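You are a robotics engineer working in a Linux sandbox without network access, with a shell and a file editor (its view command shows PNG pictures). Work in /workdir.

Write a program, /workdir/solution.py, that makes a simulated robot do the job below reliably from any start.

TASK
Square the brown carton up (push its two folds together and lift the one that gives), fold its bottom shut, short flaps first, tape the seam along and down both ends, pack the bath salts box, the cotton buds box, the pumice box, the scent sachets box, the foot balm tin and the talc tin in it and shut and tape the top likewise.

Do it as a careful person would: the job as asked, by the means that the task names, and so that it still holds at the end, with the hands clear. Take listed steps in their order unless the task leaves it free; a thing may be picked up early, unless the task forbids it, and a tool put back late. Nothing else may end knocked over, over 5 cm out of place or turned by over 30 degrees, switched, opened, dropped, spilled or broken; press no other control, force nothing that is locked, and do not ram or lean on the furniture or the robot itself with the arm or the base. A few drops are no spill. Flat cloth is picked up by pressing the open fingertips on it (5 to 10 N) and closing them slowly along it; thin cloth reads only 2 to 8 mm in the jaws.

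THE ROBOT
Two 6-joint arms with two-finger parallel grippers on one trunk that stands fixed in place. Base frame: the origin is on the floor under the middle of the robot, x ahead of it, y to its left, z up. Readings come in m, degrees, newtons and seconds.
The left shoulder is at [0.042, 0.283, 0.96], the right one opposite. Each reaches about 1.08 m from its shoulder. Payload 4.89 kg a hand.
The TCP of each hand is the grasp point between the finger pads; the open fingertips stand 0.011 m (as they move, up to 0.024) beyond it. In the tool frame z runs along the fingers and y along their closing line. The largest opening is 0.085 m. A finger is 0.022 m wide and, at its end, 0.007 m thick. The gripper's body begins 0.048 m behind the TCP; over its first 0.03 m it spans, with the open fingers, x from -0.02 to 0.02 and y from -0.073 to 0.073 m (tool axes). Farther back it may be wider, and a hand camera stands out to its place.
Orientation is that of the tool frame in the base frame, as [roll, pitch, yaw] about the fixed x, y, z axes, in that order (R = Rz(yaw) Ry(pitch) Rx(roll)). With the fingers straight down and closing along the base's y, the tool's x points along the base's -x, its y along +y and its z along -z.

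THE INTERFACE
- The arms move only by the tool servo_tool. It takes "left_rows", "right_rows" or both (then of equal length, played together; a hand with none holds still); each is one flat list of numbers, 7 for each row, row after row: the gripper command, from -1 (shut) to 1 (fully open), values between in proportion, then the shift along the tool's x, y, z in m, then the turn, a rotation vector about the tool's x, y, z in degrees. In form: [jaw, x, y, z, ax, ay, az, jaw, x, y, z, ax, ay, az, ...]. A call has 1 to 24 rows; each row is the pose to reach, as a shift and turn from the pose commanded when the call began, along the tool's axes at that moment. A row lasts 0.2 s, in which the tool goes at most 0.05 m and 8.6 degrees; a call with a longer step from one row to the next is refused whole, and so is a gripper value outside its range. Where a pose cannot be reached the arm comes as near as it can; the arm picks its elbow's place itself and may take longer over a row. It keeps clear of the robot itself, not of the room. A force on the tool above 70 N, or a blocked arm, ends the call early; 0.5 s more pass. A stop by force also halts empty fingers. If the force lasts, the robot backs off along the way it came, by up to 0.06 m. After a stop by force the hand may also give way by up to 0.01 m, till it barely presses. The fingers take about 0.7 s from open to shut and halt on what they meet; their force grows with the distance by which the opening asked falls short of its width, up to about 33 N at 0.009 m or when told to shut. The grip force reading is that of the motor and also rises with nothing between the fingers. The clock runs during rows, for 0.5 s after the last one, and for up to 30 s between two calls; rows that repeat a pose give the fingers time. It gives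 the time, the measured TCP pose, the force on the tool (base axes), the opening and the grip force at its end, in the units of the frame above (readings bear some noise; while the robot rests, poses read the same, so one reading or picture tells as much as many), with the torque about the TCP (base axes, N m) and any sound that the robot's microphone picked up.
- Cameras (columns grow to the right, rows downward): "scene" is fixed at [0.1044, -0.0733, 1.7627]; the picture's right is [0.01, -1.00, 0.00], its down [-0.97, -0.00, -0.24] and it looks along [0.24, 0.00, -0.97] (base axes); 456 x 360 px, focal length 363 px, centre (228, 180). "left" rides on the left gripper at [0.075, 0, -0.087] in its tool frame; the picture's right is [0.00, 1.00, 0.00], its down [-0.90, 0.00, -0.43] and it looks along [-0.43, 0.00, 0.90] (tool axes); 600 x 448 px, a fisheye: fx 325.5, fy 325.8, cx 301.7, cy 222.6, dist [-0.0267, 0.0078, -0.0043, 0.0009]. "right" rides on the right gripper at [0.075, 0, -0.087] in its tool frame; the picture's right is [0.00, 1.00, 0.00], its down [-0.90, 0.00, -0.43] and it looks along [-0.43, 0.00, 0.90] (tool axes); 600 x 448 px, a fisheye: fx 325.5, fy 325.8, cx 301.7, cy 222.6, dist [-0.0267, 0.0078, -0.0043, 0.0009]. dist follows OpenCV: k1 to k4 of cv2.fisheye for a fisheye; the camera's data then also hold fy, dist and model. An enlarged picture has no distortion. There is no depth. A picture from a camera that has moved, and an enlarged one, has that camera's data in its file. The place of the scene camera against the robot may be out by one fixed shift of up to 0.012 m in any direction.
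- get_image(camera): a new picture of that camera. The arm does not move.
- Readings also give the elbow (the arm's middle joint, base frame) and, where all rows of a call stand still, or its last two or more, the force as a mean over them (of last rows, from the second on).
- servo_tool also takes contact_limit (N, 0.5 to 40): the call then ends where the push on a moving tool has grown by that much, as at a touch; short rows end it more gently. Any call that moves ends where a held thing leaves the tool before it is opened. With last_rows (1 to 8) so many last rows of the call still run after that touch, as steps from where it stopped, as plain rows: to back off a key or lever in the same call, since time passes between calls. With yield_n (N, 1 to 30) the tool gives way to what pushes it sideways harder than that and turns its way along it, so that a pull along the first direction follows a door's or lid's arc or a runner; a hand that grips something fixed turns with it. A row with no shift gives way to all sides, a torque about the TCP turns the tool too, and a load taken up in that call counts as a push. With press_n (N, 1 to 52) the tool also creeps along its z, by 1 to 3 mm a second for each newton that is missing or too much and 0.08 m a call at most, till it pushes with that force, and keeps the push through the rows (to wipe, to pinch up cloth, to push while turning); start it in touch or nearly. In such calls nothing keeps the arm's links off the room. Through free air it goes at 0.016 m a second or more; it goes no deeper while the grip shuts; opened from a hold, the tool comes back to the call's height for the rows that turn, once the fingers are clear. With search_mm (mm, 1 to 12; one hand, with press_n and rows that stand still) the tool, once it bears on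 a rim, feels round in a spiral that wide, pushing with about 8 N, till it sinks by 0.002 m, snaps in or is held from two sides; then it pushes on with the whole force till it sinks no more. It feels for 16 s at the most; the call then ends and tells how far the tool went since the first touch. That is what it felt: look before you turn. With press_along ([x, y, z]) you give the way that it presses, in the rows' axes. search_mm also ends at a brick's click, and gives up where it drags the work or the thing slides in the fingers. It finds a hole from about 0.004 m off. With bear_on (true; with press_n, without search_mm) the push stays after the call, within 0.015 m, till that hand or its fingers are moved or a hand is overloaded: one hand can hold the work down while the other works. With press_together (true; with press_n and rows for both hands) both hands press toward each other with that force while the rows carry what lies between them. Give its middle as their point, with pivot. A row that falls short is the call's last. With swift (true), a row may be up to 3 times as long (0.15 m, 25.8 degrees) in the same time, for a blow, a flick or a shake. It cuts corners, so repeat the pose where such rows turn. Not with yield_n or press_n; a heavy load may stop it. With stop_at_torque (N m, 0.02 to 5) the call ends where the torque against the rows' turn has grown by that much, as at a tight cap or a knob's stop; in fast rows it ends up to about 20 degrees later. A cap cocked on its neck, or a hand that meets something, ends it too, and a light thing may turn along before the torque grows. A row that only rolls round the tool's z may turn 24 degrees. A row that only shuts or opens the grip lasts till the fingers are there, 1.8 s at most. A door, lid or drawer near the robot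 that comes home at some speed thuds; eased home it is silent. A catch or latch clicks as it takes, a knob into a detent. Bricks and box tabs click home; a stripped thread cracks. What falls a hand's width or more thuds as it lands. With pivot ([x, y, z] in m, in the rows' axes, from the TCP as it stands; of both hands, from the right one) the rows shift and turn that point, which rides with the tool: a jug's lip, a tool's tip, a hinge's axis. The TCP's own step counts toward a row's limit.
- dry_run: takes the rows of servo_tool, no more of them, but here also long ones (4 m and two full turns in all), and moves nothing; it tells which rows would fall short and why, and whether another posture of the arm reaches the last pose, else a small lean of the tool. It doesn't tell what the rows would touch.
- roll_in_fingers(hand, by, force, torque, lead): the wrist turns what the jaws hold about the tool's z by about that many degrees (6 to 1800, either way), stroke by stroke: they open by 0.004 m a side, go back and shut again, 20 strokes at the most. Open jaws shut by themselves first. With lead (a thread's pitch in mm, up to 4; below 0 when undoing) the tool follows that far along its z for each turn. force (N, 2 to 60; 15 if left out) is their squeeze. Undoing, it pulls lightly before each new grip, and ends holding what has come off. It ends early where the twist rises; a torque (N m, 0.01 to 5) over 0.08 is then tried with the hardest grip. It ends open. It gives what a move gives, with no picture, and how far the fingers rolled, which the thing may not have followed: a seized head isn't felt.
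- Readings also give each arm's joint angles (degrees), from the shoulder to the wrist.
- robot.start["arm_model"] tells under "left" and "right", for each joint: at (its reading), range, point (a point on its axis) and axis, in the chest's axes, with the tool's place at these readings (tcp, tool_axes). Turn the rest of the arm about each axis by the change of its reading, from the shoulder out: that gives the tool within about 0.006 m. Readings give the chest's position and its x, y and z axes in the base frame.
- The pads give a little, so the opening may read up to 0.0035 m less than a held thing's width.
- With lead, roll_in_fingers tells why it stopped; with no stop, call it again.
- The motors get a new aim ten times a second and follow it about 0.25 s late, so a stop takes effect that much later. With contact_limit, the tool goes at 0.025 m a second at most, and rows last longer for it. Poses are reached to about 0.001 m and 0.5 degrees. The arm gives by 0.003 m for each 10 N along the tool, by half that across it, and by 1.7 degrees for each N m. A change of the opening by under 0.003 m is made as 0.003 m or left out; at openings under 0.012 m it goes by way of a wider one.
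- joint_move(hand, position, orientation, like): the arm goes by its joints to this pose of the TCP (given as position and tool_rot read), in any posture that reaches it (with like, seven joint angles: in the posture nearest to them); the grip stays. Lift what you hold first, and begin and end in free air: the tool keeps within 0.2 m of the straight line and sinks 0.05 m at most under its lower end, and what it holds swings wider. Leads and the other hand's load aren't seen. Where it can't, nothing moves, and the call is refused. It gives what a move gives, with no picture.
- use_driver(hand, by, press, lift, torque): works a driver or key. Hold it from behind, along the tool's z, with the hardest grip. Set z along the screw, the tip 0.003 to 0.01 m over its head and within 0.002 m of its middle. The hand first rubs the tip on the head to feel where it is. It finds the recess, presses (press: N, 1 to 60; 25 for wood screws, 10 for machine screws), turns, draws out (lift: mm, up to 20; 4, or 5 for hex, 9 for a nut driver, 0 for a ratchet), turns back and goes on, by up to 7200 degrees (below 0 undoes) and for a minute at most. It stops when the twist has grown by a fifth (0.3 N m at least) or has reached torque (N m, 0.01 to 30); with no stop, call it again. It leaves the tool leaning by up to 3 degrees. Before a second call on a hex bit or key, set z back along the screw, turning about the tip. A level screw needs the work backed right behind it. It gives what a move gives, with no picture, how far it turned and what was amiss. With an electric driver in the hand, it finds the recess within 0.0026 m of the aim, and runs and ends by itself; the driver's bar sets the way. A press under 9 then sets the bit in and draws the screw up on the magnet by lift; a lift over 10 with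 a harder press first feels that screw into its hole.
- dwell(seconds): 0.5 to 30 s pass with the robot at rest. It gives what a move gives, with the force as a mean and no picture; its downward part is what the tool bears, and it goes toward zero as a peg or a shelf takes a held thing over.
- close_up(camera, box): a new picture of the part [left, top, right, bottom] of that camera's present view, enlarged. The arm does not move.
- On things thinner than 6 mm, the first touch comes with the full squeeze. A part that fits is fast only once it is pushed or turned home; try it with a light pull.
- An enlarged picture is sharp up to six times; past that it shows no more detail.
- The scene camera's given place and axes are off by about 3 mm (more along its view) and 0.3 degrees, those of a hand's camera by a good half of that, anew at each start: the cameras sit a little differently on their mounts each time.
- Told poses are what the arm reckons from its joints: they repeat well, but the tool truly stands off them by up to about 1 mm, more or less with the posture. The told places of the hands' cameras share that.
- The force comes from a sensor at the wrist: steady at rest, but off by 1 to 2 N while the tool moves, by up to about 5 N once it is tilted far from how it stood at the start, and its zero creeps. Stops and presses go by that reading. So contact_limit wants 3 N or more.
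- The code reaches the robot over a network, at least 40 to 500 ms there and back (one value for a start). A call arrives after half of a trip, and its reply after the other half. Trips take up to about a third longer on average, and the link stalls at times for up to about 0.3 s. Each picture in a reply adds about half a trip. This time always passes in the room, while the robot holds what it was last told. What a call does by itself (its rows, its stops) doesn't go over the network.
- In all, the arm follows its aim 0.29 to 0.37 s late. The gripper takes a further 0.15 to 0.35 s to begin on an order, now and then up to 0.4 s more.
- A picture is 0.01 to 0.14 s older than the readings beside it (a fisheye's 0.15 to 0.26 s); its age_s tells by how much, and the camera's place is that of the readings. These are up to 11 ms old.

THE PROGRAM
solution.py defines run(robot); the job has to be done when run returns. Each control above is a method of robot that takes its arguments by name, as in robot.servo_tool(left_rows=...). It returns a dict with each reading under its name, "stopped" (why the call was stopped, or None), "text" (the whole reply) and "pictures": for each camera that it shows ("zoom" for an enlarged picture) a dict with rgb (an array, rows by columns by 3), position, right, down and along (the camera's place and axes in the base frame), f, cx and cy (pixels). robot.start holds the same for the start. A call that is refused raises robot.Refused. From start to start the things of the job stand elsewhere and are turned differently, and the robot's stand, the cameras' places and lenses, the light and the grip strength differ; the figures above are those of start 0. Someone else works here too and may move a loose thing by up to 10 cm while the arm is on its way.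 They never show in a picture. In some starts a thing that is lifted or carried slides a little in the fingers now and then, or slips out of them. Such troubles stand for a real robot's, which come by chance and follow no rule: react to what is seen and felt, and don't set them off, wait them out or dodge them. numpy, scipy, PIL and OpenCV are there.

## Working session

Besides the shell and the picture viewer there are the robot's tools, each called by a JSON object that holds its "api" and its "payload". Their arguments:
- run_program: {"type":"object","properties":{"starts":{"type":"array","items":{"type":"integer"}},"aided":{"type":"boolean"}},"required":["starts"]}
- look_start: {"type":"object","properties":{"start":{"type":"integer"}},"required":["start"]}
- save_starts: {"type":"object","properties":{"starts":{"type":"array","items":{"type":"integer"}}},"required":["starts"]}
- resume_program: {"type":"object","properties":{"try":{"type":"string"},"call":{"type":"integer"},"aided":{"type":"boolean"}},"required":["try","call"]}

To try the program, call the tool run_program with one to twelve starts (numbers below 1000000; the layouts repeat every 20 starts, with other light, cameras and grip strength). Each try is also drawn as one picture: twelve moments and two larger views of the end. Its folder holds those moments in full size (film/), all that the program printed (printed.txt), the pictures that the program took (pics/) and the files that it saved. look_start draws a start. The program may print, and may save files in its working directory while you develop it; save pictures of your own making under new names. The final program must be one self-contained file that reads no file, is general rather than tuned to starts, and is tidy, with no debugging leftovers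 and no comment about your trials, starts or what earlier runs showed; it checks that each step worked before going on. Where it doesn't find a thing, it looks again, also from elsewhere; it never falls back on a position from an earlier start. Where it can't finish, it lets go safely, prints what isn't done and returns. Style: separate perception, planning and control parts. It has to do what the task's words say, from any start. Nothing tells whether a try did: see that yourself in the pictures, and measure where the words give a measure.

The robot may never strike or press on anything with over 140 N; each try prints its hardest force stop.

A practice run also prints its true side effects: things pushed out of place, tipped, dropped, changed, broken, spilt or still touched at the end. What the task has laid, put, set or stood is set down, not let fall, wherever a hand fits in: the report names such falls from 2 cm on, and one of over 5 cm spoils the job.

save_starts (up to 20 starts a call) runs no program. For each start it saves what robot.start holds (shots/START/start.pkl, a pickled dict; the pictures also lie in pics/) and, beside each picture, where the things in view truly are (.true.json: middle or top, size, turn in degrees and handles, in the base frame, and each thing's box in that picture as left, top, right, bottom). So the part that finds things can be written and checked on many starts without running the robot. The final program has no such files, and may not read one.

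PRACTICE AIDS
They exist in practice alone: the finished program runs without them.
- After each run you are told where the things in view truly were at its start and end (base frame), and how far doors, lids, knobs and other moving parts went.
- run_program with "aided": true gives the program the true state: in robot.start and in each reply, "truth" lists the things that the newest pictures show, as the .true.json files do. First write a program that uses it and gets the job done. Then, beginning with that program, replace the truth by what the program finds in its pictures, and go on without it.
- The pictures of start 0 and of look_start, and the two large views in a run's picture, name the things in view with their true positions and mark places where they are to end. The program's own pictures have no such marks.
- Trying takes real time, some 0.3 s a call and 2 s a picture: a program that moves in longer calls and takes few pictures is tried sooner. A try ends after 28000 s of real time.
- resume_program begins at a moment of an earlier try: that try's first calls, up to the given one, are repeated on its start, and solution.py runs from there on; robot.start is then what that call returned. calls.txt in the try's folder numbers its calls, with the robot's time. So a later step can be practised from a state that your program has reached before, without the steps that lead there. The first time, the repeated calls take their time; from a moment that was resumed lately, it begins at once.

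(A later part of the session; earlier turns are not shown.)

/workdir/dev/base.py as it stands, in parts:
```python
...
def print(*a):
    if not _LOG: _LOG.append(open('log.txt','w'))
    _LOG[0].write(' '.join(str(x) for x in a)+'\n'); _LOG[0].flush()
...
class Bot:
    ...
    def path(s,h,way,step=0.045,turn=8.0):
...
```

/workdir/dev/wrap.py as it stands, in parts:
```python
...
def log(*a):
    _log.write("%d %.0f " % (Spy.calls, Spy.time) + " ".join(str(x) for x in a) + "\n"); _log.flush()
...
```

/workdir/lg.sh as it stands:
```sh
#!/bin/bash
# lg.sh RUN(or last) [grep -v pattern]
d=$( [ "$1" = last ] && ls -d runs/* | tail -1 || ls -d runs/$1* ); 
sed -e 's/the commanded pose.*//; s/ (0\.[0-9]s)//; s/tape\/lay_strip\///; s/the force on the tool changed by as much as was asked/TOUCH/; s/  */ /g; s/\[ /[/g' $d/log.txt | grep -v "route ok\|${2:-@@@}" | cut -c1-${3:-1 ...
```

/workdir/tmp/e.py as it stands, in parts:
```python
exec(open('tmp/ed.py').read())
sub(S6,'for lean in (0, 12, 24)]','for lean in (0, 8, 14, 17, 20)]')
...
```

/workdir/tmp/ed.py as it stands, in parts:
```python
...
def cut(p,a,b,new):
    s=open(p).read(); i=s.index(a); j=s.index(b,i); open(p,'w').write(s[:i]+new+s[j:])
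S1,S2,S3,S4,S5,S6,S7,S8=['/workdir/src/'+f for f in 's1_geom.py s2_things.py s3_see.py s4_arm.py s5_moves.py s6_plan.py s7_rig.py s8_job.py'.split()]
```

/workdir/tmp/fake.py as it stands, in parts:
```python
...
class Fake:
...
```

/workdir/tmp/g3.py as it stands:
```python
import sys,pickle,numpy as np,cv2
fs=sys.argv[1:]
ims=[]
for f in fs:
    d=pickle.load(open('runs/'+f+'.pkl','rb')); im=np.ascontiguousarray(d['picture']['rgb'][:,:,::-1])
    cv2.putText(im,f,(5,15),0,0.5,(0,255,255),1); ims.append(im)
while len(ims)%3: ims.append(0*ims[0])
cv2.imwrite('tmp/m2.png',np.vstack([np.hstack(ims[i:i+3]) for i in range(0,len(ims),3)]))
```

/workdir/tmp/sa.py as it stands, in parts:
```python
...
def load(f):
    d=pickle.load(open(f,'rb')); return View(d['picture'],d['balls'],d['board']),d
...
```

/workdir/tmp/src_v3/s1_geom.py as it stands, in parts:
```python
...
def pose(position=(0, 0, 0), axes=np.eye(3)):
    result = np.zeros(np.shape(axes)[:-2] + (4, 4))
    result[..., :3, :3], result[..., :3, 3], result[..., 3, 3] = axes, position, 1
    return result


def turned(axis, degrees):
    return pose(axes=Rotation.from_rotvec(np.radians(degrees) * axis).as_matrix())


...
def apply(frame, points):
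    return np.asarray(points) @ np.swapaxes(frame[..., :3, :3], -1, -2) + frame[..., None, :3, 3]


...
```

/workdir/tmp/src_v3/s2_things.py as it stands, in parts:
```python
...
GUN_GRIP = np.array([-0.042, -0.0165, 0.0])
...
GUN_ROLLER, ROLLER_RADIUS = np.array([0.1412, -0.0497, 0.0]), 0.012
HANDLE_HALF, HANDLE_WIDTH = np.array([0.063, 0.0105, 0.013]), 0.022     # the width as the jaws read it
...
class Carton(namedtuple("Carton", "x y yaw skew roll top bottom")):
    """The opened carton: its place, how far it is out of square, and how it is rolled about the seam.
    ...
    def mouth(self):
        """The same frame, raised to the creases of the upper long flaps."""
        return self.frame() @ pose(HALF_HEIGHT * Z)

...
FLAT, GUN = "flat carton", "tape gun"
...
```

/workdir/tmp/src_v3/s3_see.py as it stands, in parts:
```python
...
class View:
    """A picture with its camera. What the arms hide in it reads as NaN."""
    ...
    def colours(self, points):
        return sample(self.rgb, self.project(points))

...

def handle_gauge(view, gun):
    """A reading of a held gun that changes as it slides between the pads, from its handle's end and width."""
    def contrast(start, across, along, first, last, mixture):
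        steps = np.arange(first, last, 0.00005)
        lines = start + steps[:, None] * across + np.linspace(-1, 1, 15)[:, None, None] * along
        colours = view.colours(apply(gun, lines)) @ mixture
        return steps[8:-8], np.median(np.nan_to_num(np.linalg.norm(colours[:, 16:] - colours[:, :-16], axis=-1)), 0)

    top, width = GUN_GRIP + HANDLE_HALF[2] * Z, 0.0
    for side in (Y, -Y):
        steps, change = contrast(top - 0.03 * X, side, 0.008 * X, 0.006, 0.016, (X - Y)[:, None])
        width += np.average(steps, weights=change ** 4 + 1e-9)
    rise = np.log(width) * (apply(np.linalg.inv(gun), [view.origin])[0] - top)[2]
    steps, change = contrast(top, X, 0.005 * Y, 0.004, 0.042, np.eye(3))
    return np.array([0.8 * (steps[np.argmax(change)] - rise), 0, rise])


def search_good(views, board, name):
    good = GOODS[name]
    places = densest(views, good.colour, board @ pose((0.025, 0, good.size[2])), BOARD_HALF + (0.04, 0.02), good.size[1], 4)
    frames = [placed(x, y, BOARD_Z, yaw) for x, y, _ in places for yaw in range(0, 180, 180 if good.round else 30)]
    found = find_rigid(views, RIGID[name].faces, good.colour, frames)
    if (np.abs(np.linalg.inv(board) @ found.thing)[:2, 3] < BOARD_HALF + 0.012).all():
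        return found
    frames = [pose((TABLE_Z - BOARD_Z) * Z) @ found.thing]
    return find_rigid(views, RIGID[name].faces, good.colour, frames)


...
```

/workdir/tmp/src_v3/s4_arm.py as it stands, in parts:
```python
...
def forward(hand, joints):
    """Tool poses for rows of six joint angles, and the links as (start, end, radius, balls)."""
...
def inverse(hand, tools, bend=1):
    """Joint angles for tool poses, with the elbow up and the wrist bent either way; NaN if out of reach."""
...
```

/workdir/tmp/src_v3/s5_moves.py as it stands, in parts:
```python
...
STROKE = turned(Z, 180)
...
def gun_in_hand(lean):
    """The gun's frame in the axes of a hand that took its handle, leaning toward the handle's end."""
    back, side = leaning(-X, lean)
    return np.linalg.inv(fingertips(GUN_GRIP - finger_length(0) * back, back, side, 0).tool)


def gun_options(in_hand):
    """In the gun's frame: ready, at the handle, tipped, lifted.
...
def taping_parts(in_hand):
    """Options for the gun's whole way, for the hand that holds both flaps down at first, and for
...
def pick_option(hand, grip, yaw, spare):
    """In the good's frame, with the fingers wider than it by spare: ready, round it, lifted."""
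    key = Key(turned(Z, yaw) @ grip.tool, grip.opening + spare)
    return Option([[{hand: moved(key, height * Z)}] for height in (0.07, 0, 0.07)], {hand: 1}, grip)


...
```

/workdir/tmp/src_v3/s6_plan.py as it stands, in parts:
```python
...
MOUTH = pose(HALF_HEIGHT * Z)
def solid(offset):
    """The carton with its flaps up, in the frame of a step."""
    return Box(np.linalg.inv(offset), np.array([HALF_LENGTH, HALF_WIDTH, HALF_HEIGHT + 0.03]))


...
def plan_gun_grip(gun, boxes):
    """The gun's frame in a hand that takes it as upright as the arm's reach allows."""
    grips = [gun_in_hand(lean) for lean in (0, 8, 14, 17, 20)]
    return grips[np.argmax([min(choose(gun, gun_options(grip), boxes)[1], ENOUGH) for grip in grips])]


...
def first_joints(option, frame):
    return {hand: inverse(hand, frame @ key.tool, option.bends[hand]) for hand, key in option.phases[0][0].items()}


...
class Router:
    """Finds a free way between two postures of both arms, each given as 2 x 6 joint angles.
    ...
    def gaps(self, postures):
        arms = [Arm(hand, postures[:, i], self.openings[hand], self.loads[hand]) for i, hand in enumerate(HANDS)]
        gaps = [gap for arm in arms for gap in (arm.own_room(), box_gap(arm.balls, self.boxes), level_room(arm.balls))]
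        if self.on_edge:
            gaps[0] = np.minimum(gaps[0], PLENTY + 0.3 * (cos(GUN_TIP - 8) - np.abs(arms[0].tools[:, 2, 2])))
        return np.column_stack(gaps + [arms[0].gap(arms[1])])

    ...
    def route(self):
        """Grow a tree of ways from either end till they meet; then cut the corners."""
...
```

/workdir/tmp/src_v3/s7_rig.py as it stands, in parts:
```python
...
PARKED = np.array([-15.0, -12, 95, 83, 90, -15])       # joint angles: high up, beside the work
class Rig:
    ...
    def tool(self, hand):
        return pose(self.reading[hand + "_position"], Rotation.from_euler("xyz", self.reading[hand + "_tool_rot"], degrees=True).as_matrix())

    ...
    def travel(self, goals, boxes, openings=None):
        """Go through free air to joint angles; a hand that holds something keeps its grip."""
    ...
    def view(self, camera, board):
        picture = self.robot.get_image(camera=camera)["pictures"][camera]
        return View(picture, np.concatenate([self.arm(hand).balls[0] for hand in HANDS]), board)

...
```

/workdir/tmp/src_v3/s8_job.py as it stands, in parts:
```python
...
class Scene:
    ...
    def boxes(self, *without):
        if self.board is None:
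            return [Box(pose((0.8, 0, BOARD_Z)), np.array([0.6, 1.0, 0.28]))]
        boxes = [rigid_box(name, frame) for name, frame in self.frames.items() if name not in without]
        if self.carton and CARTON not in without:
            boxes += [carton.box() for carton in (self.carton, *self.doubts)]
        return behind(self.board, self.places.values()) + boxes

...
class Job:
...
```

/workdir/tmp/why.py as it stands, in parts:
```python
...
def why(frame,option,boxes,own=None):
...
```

```bash
cd /workdir; cat src/s4_arm.py; cat tmp/d1.py | head -30; ./lg.sh 043_start7 "near sup\|search sup" 200 | sed -n '/^18[0-9] /p;/^19[0-9] /p' | cut -c1-230
```

```text
# ======================================================================================
# Planning: the arms and what they must keep clear of
# ======================================================================================

SIDE = {"left": 1.0, "right": -1.0}
SHOULDER = {hand: np.array([0.06, 0.42 * side, 0.96]) for hand, side in SIDE.items()}
UPPER_ARM, FOREARM, WRIST_OFFSET, WRIST, HAND_LENGTH = 0.425, 0.3922, 0.1337, 0.100, 0.242
JOINT_LOW = np.array([-165.0, -90, 12, -62, -168, -172])
JOINT_HIGH = np.array([165.0, 108, 160, 269, 168, 172])
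LEAST_SWING = 10        # nearer to zero the wrist locks
MOST_OPEN = 0.085
LINK_MARGIN = 0.008     # the robot halts by itself before its links meet
TRUNK = [Box(pose((-0.12, 0, 0.4)), np.array([0.3, 0.7, 0.405])),       # deck
         Box(pose((-0.063, 0, 1.3)), np.array([0.035, 0.035, 0.5])),    # mast
         Box(pose((0, 0, 1.8)), np.array([0.2, 0.2, 0.1]))]             # scene camera


def finger_length(opening):
    """How far the fingertips stand beyond the TCP."""
    return np.interp(opening, [0, 0.0425, 0.051, 0.06, 0.073, MOST_OPEN], [0.0235, 0.0215, 0.0206, 0.0187, 0.0155, 0.011])


def forward(hand, joints):
    """Tool poses for rows of six joint angles, and the links as (start, end, radius, balls)."""
    side = SIDE[hand]
    pan, lift, elbow, pitch, swing, roll = np.moveaxis(joints, -1, 0)[..., None]
    out, across = X * cos(pan) - side * Y * sin(pan), Y * cos(pan) + side * X * sin(pan)
    upper, fore, wrist = (out * sin(a) + Z * cos(a) for a in (lift, lift + elbow, lift + elbow - pitch + 90))
    inward = -side * across
    shoulder = SHOULDER[hand] + 0 * out
    knee = shoulder + UPPER_ARM * upper
    wrist1 = knee + FOREARM * fore
    wrist2 = wrist1 + WRIST_OFFSET * inward
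    wrist3 = wrist2 + WRIST * wrist
    z = inward * cos(swing) + np.cross(across, wrist) * sin(swing)
    x = side * np.cross(z, wrist) * sin(roll) - wrist * cos(roll)
    links = (
        (shoulder, shoulder + 0.158 * inward, 0.06, 5),
        (shoulder + 0.138 * inward, shoulder + 0.138 * inward + 0.4 * upper, 0.05, 12),
        (knee + 0.027 * inward, knee + 0.147 * inward, 0.055, 4),
        (knee + 0.007 * inward + 0.01 * fore, wrist1 + 0.007 * inward, 0.039, 14),
        (wrist1 - 0.013 * inward, wrist1 + 0.127 * inward, 0.041, 6),
        (wrist2 - 0.01 * wrist, wrist2 + 0.11 * wrist, 0.041, 5),
        (wrist3 - 0.02 * z, wrist3 + 0.06 * z, 0.041, 4),
    )
    return pose(wrist3 + HAND_LENGTH * z, np.stack([x, np.cross(z, x), z], -1)), links


def inverse(hand, tools, bend=1):
    """Joint angles for tool poses, with the elbow up and the wrist bent either way; NaN if out of reach."""
    side, x, z = SIDE[hand], tools[..., :3, 0], tools[..., :3, 2]

    def dot(a, b):
        return (a * b).sum(-1)

    centre = tools[..., :3, 3] - HAND_LENGTH * z - SHOULDER[hand]
    with np.errstate(invalid="ignore", divide="ignore"):
        heading = np.arctan2(centre[..., 1], centre[..., 0])
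        heading = heading + side * np.arcsin(WRIST_OFFSET / np.linalg.norm(centre[..., :2], axis=-1))
        out = X * np.cos(heading)[..., None] + Y * np.sin(heading)[..., None]
        across = np.cross(Z, out)
        wrist = np.expand_dims(bend, -1) * unit(np.cross(z, across))
        reach, rise = dot(centre - WRIST * wrist, out), (centre - WRIST * wrist)[..., 2]
        elbow = np.arccos((reach ** 2 + rise ** 2 - UPPER_ARM ** 2 - FOREARM ** 2) / (2 * UPPER_ARM * FOREARM))
        lift = np.arctan2(reach, rise) - np.arctan2(FOREARM * np.sin(elbow), UPPER_ARM + FOREARM * np.cos(elbow))
        pitch = lift + elbow + np.pi / 2 - np.arctan2(dot(wrist, out), wrist[..., 2])
        swing = bend * np.arccos(-side * dot(across, z))
        roll = np.arctan2(side * dot(np.cross(z, wrist), x), -dot(wrist, x))
        joints = np.degrees(np.stack([-side * heading, lift, elbow, pitch, swing, roll], -1))
        joints[..., 3] = (joints[..., 3] + 76.5) % 360 - 76.5
    return joints


def joint_room(joints):
    """What is left before a joint meets its limit; a degree counts as two millimetres."""
    return 0.002 * np.nan_to_num(np.minimum(joints - JOINT_LOW, JOINT_HIGH - joints).min(-1), nan=-90)


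@lru_cache(maxsize=None)
def hand_balls(opening):
    """Balls (x, y, z, radius in tool axes) that cover a hand; the last twelve are its fingers."""
    half, tip = opening / 2, finger_length(opening)
    knuckle = np.array([np.interp(opening, [0, 0.05], [0.054, 0.061]),
                        np.interp(opening, [0, 0.05, MOST_OPEN], [-0.066, -0.079, -0.089])])
    link = np.linspace(knuckle, (half + 0.023, tip - 0.051), 3)
    balls = [(0, 0, -0.16, 0.039), (0, 0, -0.125, 0.039), (0.08, 0, -0.1, 0.021), (0.052, 0, -0.117, 0.01),
             (-0.04, 0, -0.095, 0.018), (-0.04, 0, -0.112, 0.018), (0, 0.02, -0.078, 0.021), (0, -0.02, -0.078, 0.021)]
    balls += [(x, side * y, z, 0.008) for x in (-0.008, 0.008) for side in (1, -1) for y, z in link]
    balls += [(x, side * (half + y), tip - back, r) for x in (-0.005, 0.005) for side in (1, -1)
              for y, back, r in ((0.0065, 0.034, 0.007), (0.0065, 0.019, 0.007), (0.004, 0.005, 0.005))]
    return np.array(balls)


def carried(frames, balls):
    points = apply(frames, balls[..., :3])
    return np.concatenate([points, np.broadcast_to(balls[..., 3:], points.shape[:-1] + (1,))], -1)


def box_gap(balls, boxes):
    """Least gap between a set of balls and some boxes, for each row of balls."""
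    gap = np.full(balls.shape[:-2], np.inf)
    for box in boxes:
        over = np.abs(apply(np.linalg.inv(box.frame), balls[..., :3])) - box.half
        distance = np.linalg.norm(np.maximum(over, 0), axis=-1) + np.minimum(over.max(-1), 0)
        gap = np.minimum(gap, (distance - balls[..., 3]).min(-1, initial=np.inf))
    return gap


def ball_gap(first, second):
    """Least gap between two sets of balls, for each row of them."""
    first, second = np.float32(first), np.float32(second)
    a, b = first[..., :3], second[..., :3]
    square = (a * a).sum(-1)[..., None] + (b * b).sum(-1)[..., None, :] - 2 * a @ np.swapaxes(b, -1, -2)
    return (np.sqrt(np.maximum(square, 0)) - first[..., 3:] - second[..., None, :, 3]).min((-1, -2))


class Arm:
    """One arm in a number of postures, as balls. A load is given as balls in the tool's axes."""

    def __init__(self, hand, joints, openings, load=None):
        tools, links = forward(hand, np.nan_to_num(joints))
        self.joints, self.tools = joints, tools
        self.links = np.concatenate([
            np.insert(np.moveaxis(np.linspace(start, end, count), 0, -2), 3, radius + LINK_MARGIN, -1)
            for start, end, radius, count in links], -2)
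        self.end = carried(tools, np.array([hand_balls(round(opening, 3)) for opening in np.ravel(openings).tolist()]))
        self.body = np.concatenate([self.links, self.end[:, :-12]], -2)
        if load is not None:
            self.end = np.concatenate([self.end, carried(tools, load)], -2)
        self.balls = np.concatenate([self.links, self.end], -2)
        self.wide = carried(tools, hand_balls(MOST_OPEN)[8:])      # the robot itself takes its fingers for open

    def gap(self, other):
        return np.minimum.reduce([ball_gap(self.balls, other.balls), ball_gap(self.wide, other.links), ball_gap(other.wide, self.links)])

    def own_room(self):
        """Clearance from its joints' limits, from itself and from the trunk."""
        return np.minimum.reduce([
            joint_room(self.joints),
            ball_gap(self.end, self.links[:, :35]) + LINK_MARGIN,
            ball_gap(self.links[:, 35:], self.links[:, :13]),
            box_gap(self.balls[:, 17:], TRUNK)])


def level_room(balls):
    """Clearance from the level of the board."""
    return (balls[..., 2] - balls[..., 3]).min(-1) - BOARD_Z


def behind(board, frames):
    """The space behind the board, where the leaflet leans. It is left alone, but for where a thing stands in it."""
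    places = [(np.linalg.inv(board) @ frame)[:2, 3] for frame in frames]
    ends = np.array([max([-0.46] + [y + 0.06 for x, y in places if x > BOARD_HALF[0] and y < 0]), 0.46])
    middle, half = board @ pose(ends.mean() * Y), np.ptp(ends) / 2
    return [Box(middle @ pose((0.2425, 0, 0.1245)) @ turned(Y, 27) @ pose(0.04 * X), np.array([0.04, half, 0.149])),
            Box(middle @ pose((0.38, 0, 0.122)), np.array([0.07, half, 0.135]))]


exec(open('tmp/why.py').read())
def setup(k,spot,roll):
    B,fr=layout(k); fr.pop(FLAT); fake=Fake(k); job=Job(fake); sc=job.scene; sc.board=B; sc.frames=fr
    f=B@placed(spot[0]/1e3,spot[1]/1e3,0,spot[2]); sc.carton=Carton(f[0,3],f[1,3],yaw_of(f),0,roll,(0,0),(90,90)); job.gun_grip=plan_gun_grip(fr[GUN],sc.boxes(GUN)); return job,sc,B
def rel(B,c): f=np.linalg.inv(B)@c.frame(); return '%4.0f %4.0f %4.0f'%(f[0,3]*1e3,f[1,3]*1e3,yaw_of(f))
if __name__=='__main__':
  for k,spot in ((0,(-30,-40,-130)),(18,(-30,-40,-130)),(17,(-60,-40,-130)),(13,(0,-40,-110))):
    job,sc,B=setup(k,spot,-90); end=sc.carton._replace(roll=0); P=spots(end,B,sc.boxes(CARTON)); r=step_room(P,job.packing_step())
    print(k,'board',B[:2,3],yaw_of(B),len(P),(r>0).sum(),{n[:4]:np.int32((np.linalg.inv(B)@f)[:2,3]*1e3).tolist() for n,f in sc.frames.items()})
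    for i in np.argsort(-r)[:6]:
        walls=carried(np.linalg.inv(sc.carton.frame()),surface(sc.carton.faces())); way=np.array([carrying(sc.carton,P[i],s) for s in (0.25,0.5,0.75)])
        st,room=plan_clasp(sc.carton,P[i],sc.boxes(CARTON))
        print('  ',rel(B,P[i]),'%.0f'%(r[i]*1e3),'way %.0f'%(1e3*box_gap(carried(way,walls),sc.boxes(CARTON)).min()),'clasp %.0f'%(room*1e3),np.int32(list(st.values())).tolist(),why(pose(),carry_option(sc.carton,P[i],st),sc.boxes(CARTON)))
181 474 MSG left hand out of reach, approached as far as the arm can: row 18 (row 18: the arm would meet the other arm; short by 0.009 m and 2.0 degrees)
181 474 MSG right hand out of reach, approached as far as the arm can: row 18 (row 18: the arm would meet the other arm; short by 0.009 m and 1.0 degrees)
181 474 MSG stopped in row 19 (left hand): the arm was blocked (arm near the other arm); 
181 474 SETBACK <run_path>.Setback: stopped in row 19 (left hand): the arm was blocked (arm near the other arm); 
182 477 MSG the right forearm leant on something, up to 10 N
182 477 get_clear/get_clear/back_off l z1105 e3.7 F[2.2 2.6 -11.6] T[5.3 2.3 -0.2] o22.0 g30
183 479 MSG right hand out of reach, approached as far as the arm can: row 7 (row 7: the arm would meet the other arm; short by 0.02 m and 0.0 degrees)
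183 479 MSG the right forearm leant on something, up to 10 N
183 479 get_clear/get_clear/back_off r z1113 e0.0 F[0.4 0.7 -0.4] T[-0.9 0.7 0.1] o85.0 g0
186 490 empty_hands/put_gun_back l z834 e0.4 F[0.4 0.8 -1. ] T[1.3 5. -0.8] o22.0 g30
187 494 empty_hands/put_gun_back l z780 e1.0 F[0.4 -0.6 -3.5] T[2.6 3.3 -0.3] o22.0 g31
188 496 MSG stopped in row 5 (left hand): TOUCH; 
188 496 empty_hands/put_gun_back/put_down l z777 e0.0 F[0.5 -0.3 -1.9] T[1.7 1.6 0.1] o22.0 g30
189 498 empty_hands/put_gun_back/put_down/let_go/grip l z777 e0.1 F[0.4 -0.4 0.6] T[1. 0.7 -0.1] o55.5 g0
190 500 empty_hands/put_gun_back/put_down l z846 e0.3 F[0.5 0.4 0.4] T[0. 0.7 -0.4] o55.5 g0
193 504 find_carton sup 0.82 merit 3.97 [695.9 90.7] yaw -130.0 skew 0.0 roll -180 [0 0] [85 44] moved [1.1 4.3] | c[696.5 91. 874. ] dir 48.8 c[696.5 90.5 874. ] dir 137.1 kBf=43 kw=92 fBf=53 lBf=88 
198 517 plan_carry 28 [710.4 84.3] -135 roll -180 [[0, 28, 1, 1], [0, 38, 1, 1]] (2.4s)
```

```bash
cd /workdir; cat tmp/why.py | head -40; cat > tmp/r1.py <<'E'
exec(open('tmp/why.py').read())
import pickle
B,fr,c,_,g,packed,_=pickle.load(open('runs/043_start7/state5.pkl','rb'))
d=pickle.load(open('runs/043_start7/v0177.pkl','rb'))
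job=Job(Fake(7)); sc=job.scene; sc.board=B; sc.frames=d['frames']; sc.places=dict(fr); sc.carton=Carton(*d['carton'])
job.gun_grip=plan_gun_grip(sc.frames[GUN],sc.boxes(GUN))
frame=sc.carton.mouth()@STROKE; _,holders,braces=taping_parts(job.gun_grip)
holder=job.pick_option(frame,holders,solid(MOUTH),[GUN]); print('holder',holder.style.tool[:3,2],holder.style.tool[:3,1],holder.bends)
go=job.pick_option(sc.frames[GUN],gun_options(job.gun_grip),without=[GUN])
lj=inverse('left',sc.frames[GUN]@go.phases[-1][0]['left'].tool,1); sc.frames.pop(GUN)
goal=first_joints(holder,frame)
start=np.array([lj,PARKED]); goal=np.array([goal['left'],goal['right']]); print(start,goal)
R=Router(start,goal,{'left':0.022,'right':0.085},{'left':go.load,'right':None},True,sc.boxes()); path=R.route(); print(len(path),R.wanted)
G=R.gaps(path)
for i in range(0,len(path),4): print(i,np.int32(path[i]).ravel(),np.int32(G[i]*1e3), np.int32(np.degrees(np.arcsin(forward('left',path[i,0])[0][2,2]))))
E
python3 tmp/r1.py
```

```text
exec(open('tmp/fake.py').read().split("if __name__")[0])
def why(frame,option,boxes,own=None):
    K=samples(option); res=[]; n=len(next(iter(K.values()))); prev={}
    for r in range(n):
        A={}
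        for h in K:
            q=inverse(h,frame@K[h][r].tool,option.bends[h]); a=A[h]=Arm(h,q[None],K[h][r].opening,option.load if h=='left' else None); t=h[0]
            if not np.isfinite(q).all(): res.append((-0.18,r,t+':reach')); continue
            s=np.minimum(q-JOINT_LOW,JOINT_HIGH-q); res.append((s.min()*0.002,r,t+':j%d=%.0f'%(s.argmin()+1,q[s.argmin()]))); res.append((0.002*(abs(q[4])-LEAST_SWING),r,t+':swing'))
            if h in prev: res.append((0.002*(140-np.abs(q-prev[h]).max()),r,t+':leap'))
            prev[h]=q
            res+=[(ball_gap(a.end,a.links[:,:35])[0]+LINK_MARGIN,r,t+':hand-arm'),(ball_gap(a.links[:,35:],a.links[:,:13])[0],r,t+':wrist-arm'),(box_gap(a.balls[:,17:],TRUNK)[0],r,t+':trunk'),(level_room(a.body)[0],r,t+':level')]
            for i,b in enumerate(boxes): res.append((box_gap(a.balls[:,17:],[b])[0],r,t+':box%d'%i))
            if own: res.append((box_gap(a.links[:,17:],[Box(frame@own.frame,own.half)])[0],r,t+':own'))
        if len(A)>1: res.append((A['left'].gap(A['right'])[0],r,'mutual'))
    res.sort(); out={}
    for v,r,t in res:
        if v<0.02 and t[:4] not in out and len(out)<3: out[t[:4]]='%s@%d %.0f'%(t,r,v*1e3)
    return ', '.join(out.values()) or 'ok'
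def boxes_of(B,fr,*wo): return behind(B,fr.values())+[rigid_box(n,f) for n,f in fr.items() if n not in wo]
holder [ 0.242  0.242 -0.94 ] [-0.707  0.707  0.   ] {'left': -1, 'right': 1}
[[-19.743  57.45   66.798 154.325  34.099  27.017]
 [-15.    -12.     95.     83.     90.    -15.   ]] [[  46.031   23.668  101.258   24.259 -103.768  -40.294]
 [  25.67    54.543   32.37    94.734   71.535  -66.555]]
76 0.025
0 [-19  57  66 154  34  27 -15 -12  95  83  90 -15] [ 64 185  75 103 269 143 402] -29
4 [-16  55  67 146  26  24 -12  -8  92  86  94 -17] [ 85 122  92  98 247 143 398] -24
8 [-13  53  68 138  19  22  -9  -4  89  90  98 -19] [109  64 114  94 229 143 394] -18
12 [ -9  51  69 129  11  20  -7   0  86  94 102 -21] [113  27 143  90 217 143 391] -11
16 [ -6  49  70 121   4  17  -4   3  83  97 106 -23] [116  37 143  81 208 143 389] -4
20 [ -3  46  71 113  -3  15  -2   6  80 101 110 -25] [118  28 143  71 199 143 388] 3
24 [  0  43  73 107  -8  11   0   9  76 102 110 -32] [122  49 143  67 210 143 361] 8
28 [  4  40  75 100 -14   8   2  11  72 103 110 -38] [126  59 143  64 222 143 282] 13
32 [  8  37  77  94 -19   4   4  14  69 104 111 -45] [114  53 143  62 234 143 202] 18
36 [ 12  34  79  87 -25   0   7  16  65 105 111 -52] [ 94  62 143  61 246 143 130] 22
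40 [ 16  31  81  81 -31  -2   9  18  61 106 111 -58] [ 78  70 143  62 259 143  66] 25
44 [ 19  28  83  74 -36  -6  12  21  58 107 111 -65] [ 68  79 143  64 272 143  26] 28
48 [ 23  25  85  68 -42 -10  14  23  54 108 111 -71] [ 63  87 143  68 286 143  34] 29
52 [ 27  22  87  61 -48 -13  16  26  50 109 111 -78] [ 63 102 143  72 300 143  71] 29
56 [ 30  23  90  55 -57 -18  18  31  47 106 104 -76] [ 75  99 143  71 243 143  77] 26
60 [ 34  23  92  48 -67 -23  19  36  44 104  97 -74] [101 110 143  64 186 143  59] 21
64 [ 37  23  94  42 -77 -27  21  40  41 101  90 -72] [115 106 143  58 133 143  55] 13
68 [ 40  23  97  35 -86 -32  22  45  37  99  83 -70] [106  65 143  51  88 143  63] 4
72 [ 43  23  99  29 -96 -36  24  50  34  96  76 -68] [ 96  42 122  45  48 143  43] -3
```

```bash
cd /workdir; for d in runs/0[234]*; do [ -f $d/log.txt ] || continue; g=$(grep -c "take_gun/grip" $d/log.txt); p=$(grep -c "take_good/grip\|pack/grip" $d/log.txt); s=$(grep -c "SETBACK.*left the tool" $d/log.txt); [ $((g+p)) -gt 0 ] && echo -n "${d#runs/}:$g/$p/$s  "; done; echo; ./lg.sh 043_start2 "@@@" 150 | sed -n '/STEP 8/,/STEP 9/p' | cut -c1-170 | head -24
```

```text
035_start16:1/0/0  035_start2:1/0/0  036_start2:1/0/0  037_start2:1/0/0  038_start2:1/0/0  039_start2:1/0/0  041_start16:6/6/0  041_start2:2/0/0  042_start5:3/0/0  043_start0:3/0/0  043_start2:6/7/1  043_start4:1/0/1  043_start5:3/0/0  043_start7:3/0/0  
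336 770 === STEP 8
336 770 plan_packing cotton buds box ['left'] room 10 lean -24
339 780 near sup 0.94 cotton buds box [563.3 -157. ] 45.1 err [-0.7 1. ] 0.1
340 781 pack_one/take_good l z812 e0.7 F[-0.8 0. 1.1] T[0.8 -1.5 0.5] o66.3 g0
341 784 pack_one/take_good l z780 e0.5 F[-0.2 0.6 1.5] T[0.2 -0.9 0.3] o66.3 g0
342 786 pack_one/take_good/grip l z781 e0.6 F[0.1 0.4 1.6] T[0.6 -0.8 0.2] o45.5 g8
343 787 pack_one/take_good l z850 e0.4 F[-0.6 0.9 0.6] T[-0.5 -1.3 0.5] o45.5 g8
344 789 MSG heard: thud
344 789 MSG stopped in row 7 (left hand): the held thing left the tool; 
344 789 SETBACK <run_path>.Setback: stopped in row 7 (left hand): the held thing left the tool; 
345 792 get_clear/get_clear/back_off l z1150 e0.5 F[-0.7 0.9 0.5] T[-0.3 -0.9 0.8] o42.4 g0
346 794 empty_hands/let_go/grip l z1150 e0.1 F[-0.6 1.2 0.7] T[-0.5 -0.9 0.8] o85.0 g0
351 803 near sup 0.39 cotton buds box [552.8 -159.5] 43.3 err [7.8 -5.5] -23.7
351 803 search sup 0.87 cotton buds box [545. -153.5] 66.7 err [0. 0.5] -0.3
354 808 find_carton sup 0.85 merit 3.48 [648.3 120.2] yaw -125.8 skew 0.0 roll 0 [0 0] [90 90] moved [1.4 1.1] | c[649. 120.5 800. ] dir 53.9 c[649.5 
354 808 plan_packing cotton buds box ['left'] room 10 lean -24
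358 821 near sup 0.94 cotton buds box [544.4 -153.3] 67.1 err [-0.6 0.7] 0.1
359 822 pack_one/take_good l z812 e0.5 F[0.1 1.3 0.9] T[-0.9 -0.1 0.2] o66.0 g0
360 824 pack_one/take_good l z780 e0.3 F[-0.1 0.8 0.8] T[-0.5 -0.3 0.3] o66.0 g0
361 826 pack_one/take_good/grip l z780 e0.3 F[-0.4 0.1 3.4] T[0.5 -0.3 0.5] o45.5 g8
362 828 pack_one/take_good l z850 e0.8 F[-0.7 0.5 0.1] T[-0.2 -0.9 0.4] o45.5 g8
366 832 find_carton sup 0.82 merit 3.27 [650.9 121.6] yaw -126.6 skew 0.0 roll 0 [0 0] [90 90] moved [2.6 1.3] | c[649.5 121. 800. ] dir -34.1 kBf=90 
367 833 pack_one l z990 e0.3 F[-0.6 0.5 -0.1] T[-0.4 -0.7 0.3] o45.5 g8
369 842 pack_one l z796 e1.5 F[0. 0.6 0.4] T[-0.1 -0.2 0.2] o45.5 g8
```

```bash
cd /workdir; python3 - <<'E'
import pickle,glob
for f in ['runs/043_start4/v0100.pkl','runs/043_start4/v0130.pkl','runs/043_start4/v0086.pkl']:
    d=pickle.load(open(f,'rb')); print([t for t in d['truth'] if 'gun' in t['name']])
E
python3 tmp/g3.py 043_start4/v0104 043_start4/v0126 043_start4/v0130 043_start4/v0129 043_start4/v0086 043_start4/v0085
```

```text
Traceback (most recent call last):
  File "<stdin>", line 3, in <module>
FileNotFoundError: [Errno 2] No such file or directory: 'runs/043_start4/v0100.pkl'
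Traceback (most recent call last):
  File "/workdir/tmp/g3.py", line 5, in <module>
    d=pickle.load(open('runs/'+f+'.pkl','rb')); im=np.ascontiguousarray(d['picture']['rgb'][:,:,::-1])
                  ~~~~^^^^^^^^^^^^^^^^^^^^^^^
FileNotFoundError: [Errno 2] No such file or directory: 'runs/043_start4/v0104.pkl'
```

View /workdir/tmp/m2.png

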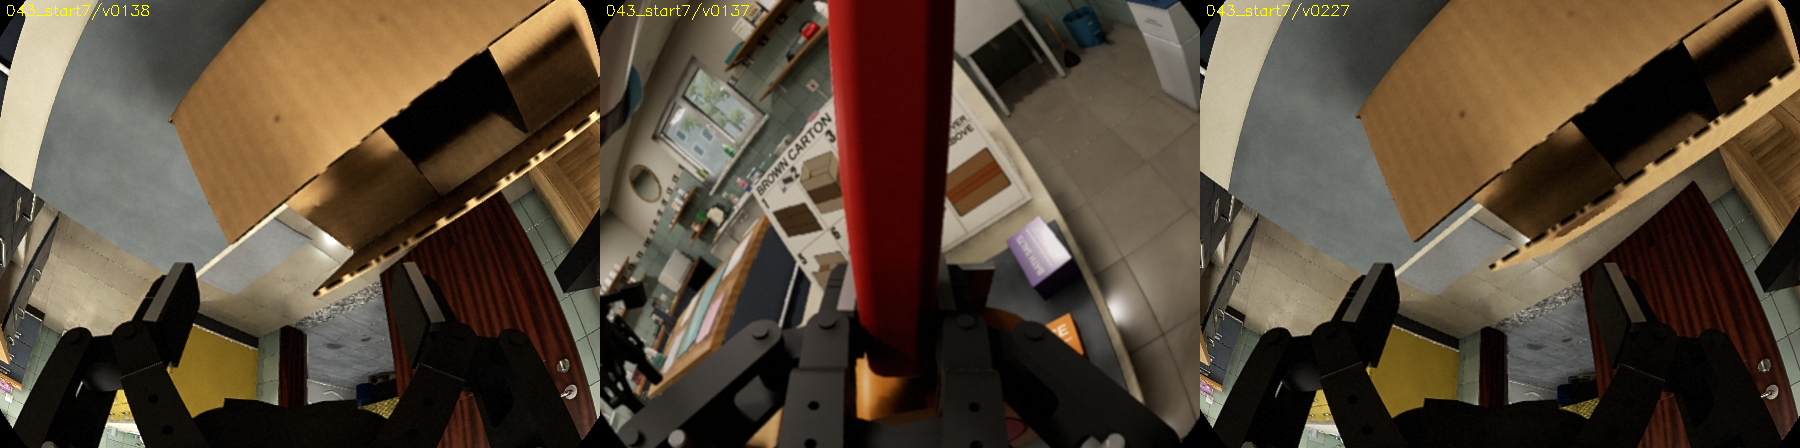

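```bash
cd /workdir
cat > tmp/gg.py <<'E'
import sys,pickle,numpy as np,cv2,glob
exec(open('src/s1_geom.py').read()+open('src/s2_things.py').read()+open('src/s3_see.py').read()+open('src/s4_arm.py').read()+open('src/s5_moves.py').read())
D=[]
for f in sorted(glob.glob('runs/03[5-9]*/v*.pkl')+glob.glob('runs/0[4-9]*/v*.pkl')):
    d=pickle.load(open(f,'rb')); p=d['picture']
    if p.get('model')!='fisheye' or not d['truth']: continue
    t=[x for x in d['truth'] if x['name']=='red tape gun']
    if not t: continue
    t=t[0]
    if np.linalg.norm(np.array(t['handles'][0])-p['position'])>0.1: continue
    R=np.column_stack([p[a] for a in ('right','down','along')]); Rc=np.column_stack([[0,1,0],[-0.9,0,-0.43],[-0.43,0,0.9]])
    Rt=Rotation.from_matrix(R@np.linalg.inv(Rc)).as_matrix(); tool=pose(np.array(p['position'])-Rt@[0.075,0,-0.087],Rt)
    if 'take' in d['who']: lean=min((0,8,14,17,20),key=lambda l:abs((tool@gun_in_hand(l))[2,0]))
    elif not D: lean=0
    gun=tool@gun_in_hand(lean); c,h=apply(np.linalg.inv(gun),[t['centre'],t['handles'][0]])
    D.append((f,p,gun,c,h,d['who'],lean))
pickle.dump(D,open('tmp/gg.pkl','wb')); print(len(D))
E
python3 tmp/gg.py
cat > tmp/gg2.py <<'E'
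import sys,pickle,numpy as np,cv2,glob
exec(open('src/s1_geom.py').read()+open('src/s2_things.py').read()+open('src/s3_see.py').read())
np.set_printoptions(precision=2,suppress=True,linewidth=200)
def gauge(view,gun,mode,pw,XS):
    def border(start,across,along,first,last,signal):
        steps=np.arange(first,last,0.00005)
        c=view.colours(apply(gun,start+steps[:,None]*across+np.linspace(-1,1,15)[:,None,None]*along))
        s=signal(*np.moveaxis(c,-1,0)); ch=np.maximum(np.median(np.nan_to_num(s[:,:-16]-s[:,16:]),0),0)
        return np.average(steps[8:-8],weights=ch**pw+1e-30)
    sig={'rg':lambda r,g,b:r-g,'rgb':lambda r,g,b:r-(g+b)/2,'n':lambda r,g,b:(r-g)/(r+g+30),'n2':lambda r,g,b:(r-g)/np.sqrt(r+g+10),'rgc':lambda r,g,b:np.maximum(r-1.3*g,0)}[mode]
    eye=apply(np.linalg.inv(gun),[view.origin])[0]; top=GUN_GRIP+0.013*Z
    rises=[np.log(sum(border(top+x*X,side,0.008*X,0.006,0.016,sig) for side in (Y,-Y)))*(eye[2]-0.008) for x in XS]
    end=border(top,X,0.007*Y,0.008,0.038,lambda r,g,b:(b-g)/(r+20))
    return np.array([end,*rises])
D=pickle.load(open('tmp/gg.pkl','rb'))[1:]; V=[View(d[1],np.zeros((0,4))) for d in D]
XS=np.array((-0.015,-0.035,-0.055,-0.075,-0.09))
for mode in ('rg','rgb','n','n2','rgc'):
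  for pw in (4,8):
    A=[];B=[];N=[]
    for (f,p,gun,c,h,who,lean),v in zip(D,V):
        g=gauge(v,gun,mode,pw,XS); k=(c[2]-h[2])/0.0935
        t=np.array([c[0],*(c[2]+k*(XS-0.042)),c[2]+k*-0.042,c[2]+k*0.141])
        if 'take' in who: g0,t0=g,t; continue
        if 'confirm' in who or 'g0' not in globals(): continue
        A.append((g-g0)*1e3); B.append((t-t0)*1e3); N.append(f)
    A=np.array(A);B=np.array(B); E=A-B[:,:6]
    print(mode,pw,'bias',E.mean(0),'sd',E.std(0),end=' ')
    F=np.c_[A[:,0],A[:,1:3].mean(1),A[:,4:6].mean(1)]
    for j in (0,7):
        w=np.linalg.lstsq(F,B[:,j],rcond=None)[0]; r=F@w-B[:,j]; print(w,'rms %.1f max %.1f of %.1f'%(r.std(),abs(r).max(),B[:,j].std()),end=' ')
    print()
print(len(A))
E
python3 tmp/gg2.py
```

```text
86
rg 4 bias [-1.65  1.28  1.83  0.8   0.9  -0.31] sd [1.6  9.35 2.78 0.74 1.65 1.63] [0.32 0.11 0.11] rms 1.0 max 3.9 of 1.8 [ 1.17  0.06 -2.  ] rms 2.9 max 6.6 of 6.9 
rg 8 bias [-1.72  0.41  1.91  0.78  0.76 -0.34] sd [1.62 9.28 3.17 0.73 1.22 1.67] [0.31 0.09 0.12] rms 1.0 max 3.8 of 1.8 [ 1.19  0.09 -2.03] rms 2.7 max 6.9 of 6.9 
rgb 4 bias [-1.65  1.35  1.95  0.73  0.69 -0.34] sd [1.6  9.43 3.16 1.42 2.37 1.58] [0.33 0.11 0.11] rms 1.0 max 3.9 of 1.8 [ 1.14 -0.05 -1.92] rms 3.3 max 11.0 of 6.9 
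rgb 8 bias [-1.72  0.43  2.09  0.72  0.57 -0.31] sd [1.62 9.32 3.19 1.51 2.25 1.62] [0.31 0.1  0.12] rms 1.0 max 3.9 of 1.8 [ 1.15 -0.05 -1.92] rms 3.2 max 12.4 of 6.9 
n 4 bias [-1.65  2.61 -1.83 -1.41 -0.59 -2.31] sd [ 1.6  10.27  3.11  1.39  1.66  2.36] [ 0.4   0.1  -0.06] rms 1.0 max 4.3 of 1.8 [ 1.17 -0.03 -1.38] rms 3.8 max 14.9 of 6.9 
n 8 bias [-1.72  0.92 -2.12 -1.07 -0.69 -2.43] sd [1.62 9.77 3.15 1.09 1.83 2.59] [ 0.39  0.06 -0.03] rms 1.0 max 4.4 of 1.8 [ 1.1   0.14 -1.44] rms 3.9 max 16.0 of 6.9 
n2 4 bias [-1.65  1.71 -0.8  -0.25 -0.   -1.7 ] sd [1.6  9.15 2.14 0.69 1.42 2.12] [0.37 0.07 0.02] rms 1.0 max 4.1 of 1.8 [ 1.25  0.12 -1.76] rms 3.2 max 12.8 of 6.9 
n2 8 bias [-1.72  0.8  -1.02 -0.17 -0.09 -1.62] sd [1.62 8.75 2.23 0.7  1.53 2.18] [0.36 0.03 0.05] rms 1.0 max 4.0 of 1.8 [ 1.24  0.25 -1.81] rms 3.3 max 12.4 of 6.9 
rgc 4 bias [-1.65  1.16 -0.42 -0.26 -0.1  -1.49] sd [1.6  9.2  2.05 0.56 1.52 1.95] [0.36 0.08 0.03] rms 1.0 max 4.0 of 1.8 [ 1.31  0.18 -1.82] rms 3.1 max 12.5 of 6.9 
rgc 8 bias [-1.72  0.43 -0.62 -0.38 -0.45 -1.54] sd [1.62 9.03 2.11 0.56 1.43 2.01] [0.36 0.07 0.03] rms 1.0 max 4.2 of 1.8 [ 1.29  0.24 -1.79] rms 3.2 max 12.4 of 6.9 
34
```

```bash
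cd /workdir; python3 - <<'E'
exec(open('tmp/ed.py').read())
cut(S3,'def handle_gauge(','def search_good(','''GAUGED = np.array([-0.045, -0.06, -0.075, -0.09])      # where the handle's width is read, from the grip


def handle_gauge(view, gun):
    """Readings of a held gun: where its handle seems to end, and how near to the camera it seems at some places."""
    def border(start, across, along, first, last, inside):
        steps = np.arange(first, last, 0.00005)
        lines = start + steps[:, None] * across + np.linspace(-0.007, 0.007, 15)[:, None, None] * along
        signal = inside(*np.moveaxis(view.colours(apply(gun, lines)), -1, 0))
        drop = np.median(np.nan_to_num(signal[:, :-16] - signal[:, 16:]), 0)
        return np.average(steps[8:-8], weights=np.maximum(drop, 1e-3) ** 6)

    top = GUN_GRIP + HANDLE_HALF[2] * Z
    end = border(top, X, Y, 0.008, 0.038, lambda r, g, b: (b - g) / (r + 20))
    widths = [sum(border(top + x * X, side, X, 0.006, 0.016, lambda r, g, b: np.maximum(r - 1.15 * g, 0)) for side in (Y, -Y))
              for x in GAUGED]
    return np.append(end, np.log(widths) * (apply(np.linalg.inv(gun), [view.origin])[0, 2] - 0.008))


def gun_slide(change):
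    """The likeliest slide and turn of the gun between the pads, given the change of its handle's readings."""
    effects = np.vstack([(1, 1.3, 0.03), np.column_stack([0 * GAUGED, 1 + 0 * GAUGED, GAUGED]), np.eye(3)])
    spreads = np.array([0.001, 0.0009, 0.0007, 0.0012, 0.0015, 0.003, 0.002, 0.05])
    along, rise, slope = np.linalg.lstsq(effects / spreads[:, None], np.append(change, (0, 0, 0)) / spreads, rcond=None)[0]
    return pose(GUN_GRIP + (along, 0, rise)) @ turned(Y, -np.degrees(slope)) @ pose(-GUN_GRIP)


''')
E
cat > tmp/gg2.py <<'E'
import sys,pickle,numpy as np,cv2,glob
exec(open('src/s1_geom.py').read()+open('src/s2_things.py').read()+open('src/s3_see.py').read())
np.set_printoptions(precision=1,suppress=True,linewidth=200)
R=[]
for f,p,gun,c,h,who,lean in pickle.load(open('tmp/gg.pkl','rb'))[1:]:
    g=handle_gauge(View(p,np.zeros((0,4))),gun); k=(c[2]-h[2])/0.0935
    t=np.array([c[0],c[2]+k*0.141,c[2]-0.042*k])
    if 'take' in who: g0,t0=g,t; continue
    if 'confirm' in who or 'g0' not in globals(): continue
    S=gun_slide(g-g0); a,b=apply(S,[GUN_ROLLER,GUN_GRIP])-[GUN_ROLLER,GUN_GRIP]; e=np.array([b[0],a[2],b[2]])
    R.append((e-(t-t0))*1e3)
    if len(sys.argv)>1 and sys.argv[1] in f or abs(R[-1]).max()>4: print(f[5:],'true',(t-t0)*1e3,'est',e*1e3,'raw',(g-g0)*1e3)
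R=np.array(R); print(len(R),R.mean(0),R.std(0),abs(R).max(0))
E
python3 tmp/gg2.py
```

```text
041_start16/v0117.pkl true [-1.  -4.1 -0.3] est [-3.1  4.4  0.8] raw [-1.8  0.8  0.4 -2.6 -2.4]
041_start16/v0174.pkl true [-0.8 -7.6 -1.1] est [-2.9  2.2  1. ] raw [-1.7  1.5  1.4 -1.1 -1.2]
041_start16/v0201.pkl true [-1.1 -6.8 -0.6] est [-2.8  2.1  1. ] raw [-1.7  1.3  1.4 -1.1 -1.2]
041_start2/v0108.pkl true [ 4.8 -2.4 -0.1] est [3.3 1.9 1.3] raw [5.5 1.2 0.7 1.5 2. ]
042_start5/v0224.pkl true [-0.8 -1.  -5.8] est [-4.8  6.7 -4. ] raw [ -8.8  -6.6  -7.4  -7.9 -11.1]
043_start0/v0227.pkl true [ 1.3 -0.7 -0.1] est [-1.2  6.3  0.2] raw [ 0.  -0.3 -1.7 -4.4 -2. ]
043_start2/v0101.pkl true [  2.8 -21.   -0.7] est [  0.5 -15.7   1.4] raw [-0.4  5.5  6.9  9.1 10.9]
043_start2/v0134.pkl true [  1.9 -18.2  -0.9] est [ -0.7 -10.2   1.6] raw [-0.6  4.8  5.6  6.3  7.5]
043_start2/v0169.pkl true [  6.3 -12.8   0.2] est [ 3.3 -7.1  2.3] raw [5.1 4.2 5.4 6.7 7.9]
043_start2/v0195.pkl true [  5.6 -10.6   0.2] est [ 2.7 -1.7  2.7] raw [5.7 3.4 4.6 4.  4.8]
043_start2/v0540.pkl true [  0.8 -11.6  -1.1] est [-0.8 -5.1  0.7] raw [-0.9  2.2  2.9  3.   3.2]
043_start5/v0180.pkl true [-0.2 -7.3 -4.8] est [-3.6  2.2 -2.1] raw [-6.1 -3.  -3.4 -3.5 -5.9]
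043_start5/v0214.pkl true [-0.8  0.6 -0.6] est [-3.3  5.6  0.7] raw [-1.9  1.  -1.  -1.3 -4.2]
043_start7/v0141.pkl true [ 0.9 12.  -0. ] est [-1.9  7.7 -1.1] raw [-2.  -2.7 -4.  -5.5 -5.9]
34 [-1.5  3.7  0.9] [1.1 3.3 1. ] [4.  9.8 2.7]
```

```bash
cd /workdir; cat > tmp/gg3.py <<'E'
import sys,pickle,numpy as np,cv2,glob
exec(open('src/s1_geom.py').read()+open('src/s2_things.py').read()+open('src/s3_see.py').read())
np.set_printoptions(precision=2,suppress=True,linewidth=200)
A=[];B=[]
for f,p,gun,c,h,who,lean in pickle.load(open('tmp/gg.pkl','rb'))[1:]:
    g=handle_gauge(View(p,np.zeros((0,4))),gun); k=(c[2]-h[2])/0.0935
    t=np.array([c[0],c[2]+k*0.141,c[2]-0.042*k])
    if 'take' in who: g0,t0=g,t; continue
    if 'confirm' in who or 'g0' not in globals(): continue
    A.append((g-g0)*1e3); B.append((t-t0)*1e3)
A=np.array(A);B=np.array(B); res=[]
for se,sr,st,sd,sk in product((0.5,1,2),(0.7,1,1.5,2.5),(1,1.5,2,3),(1.5,3),(0.04,0.08)):
    E=np.vstack([(1,1.3,0.03),np.column_stack([0*GAUGED,1+0*GAUGED,GAUGED]),np.eye(3)]); s=np.array([se,sr,sr,sr,sr,sd,st,sk*1e3])
    x=np.linalg.lstsq(E/s[:,None],(np.c_[A,np.zeros((len(A),3))]/s).T,rcond=None)[0].T
    r=x[:,1]+0.183*x[:,2]-B[:,1]; u=x[:,0]-B[:,0]
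    res.append((np.sqrt((r**2).mean()),r.mean(),abs(r).max(),np.sqrt((u**2).mean()),abs(u).max(),se,sr,st,sd,sk))
for r in sorted(res)[:8]: print(np.array(r))
print(np.sqrt((B**2).mean(0)))
E
python3 tmp/gg3.py
```

```text
[4.48 3.37 8.95 1.62 3.62 1.   2.5  1.   1.5  0.08]
[ 4.49  3.24 10.06  1.64  3.98  0.5   2.5   1.    1.5   0.08]
[4.52 3.44 8.87 1.67 4.23 0.5  1.5  1.   1.5  0.08]
[4.54 3.46 8.8  1.73 4.98 2.   2.5  1.5  1.5  0.08]
[4.59 3.46 9.21 1.65 3.96 0.5  1.5  1.   1.5  0.04]
[ 4.59  3.36 10.44  1.67  4.4   1.    1.5   1.5   1.5   0.08]
[ 4.6   3.31 10.53  1.8   5.32  2.    2.5   2.    1.5   0.08]
[ 4.6   3.15 11.15  1.67  4.56  1.    2.5   1.5   1.5   0.08]
[2.06 7.95 1.52]
```

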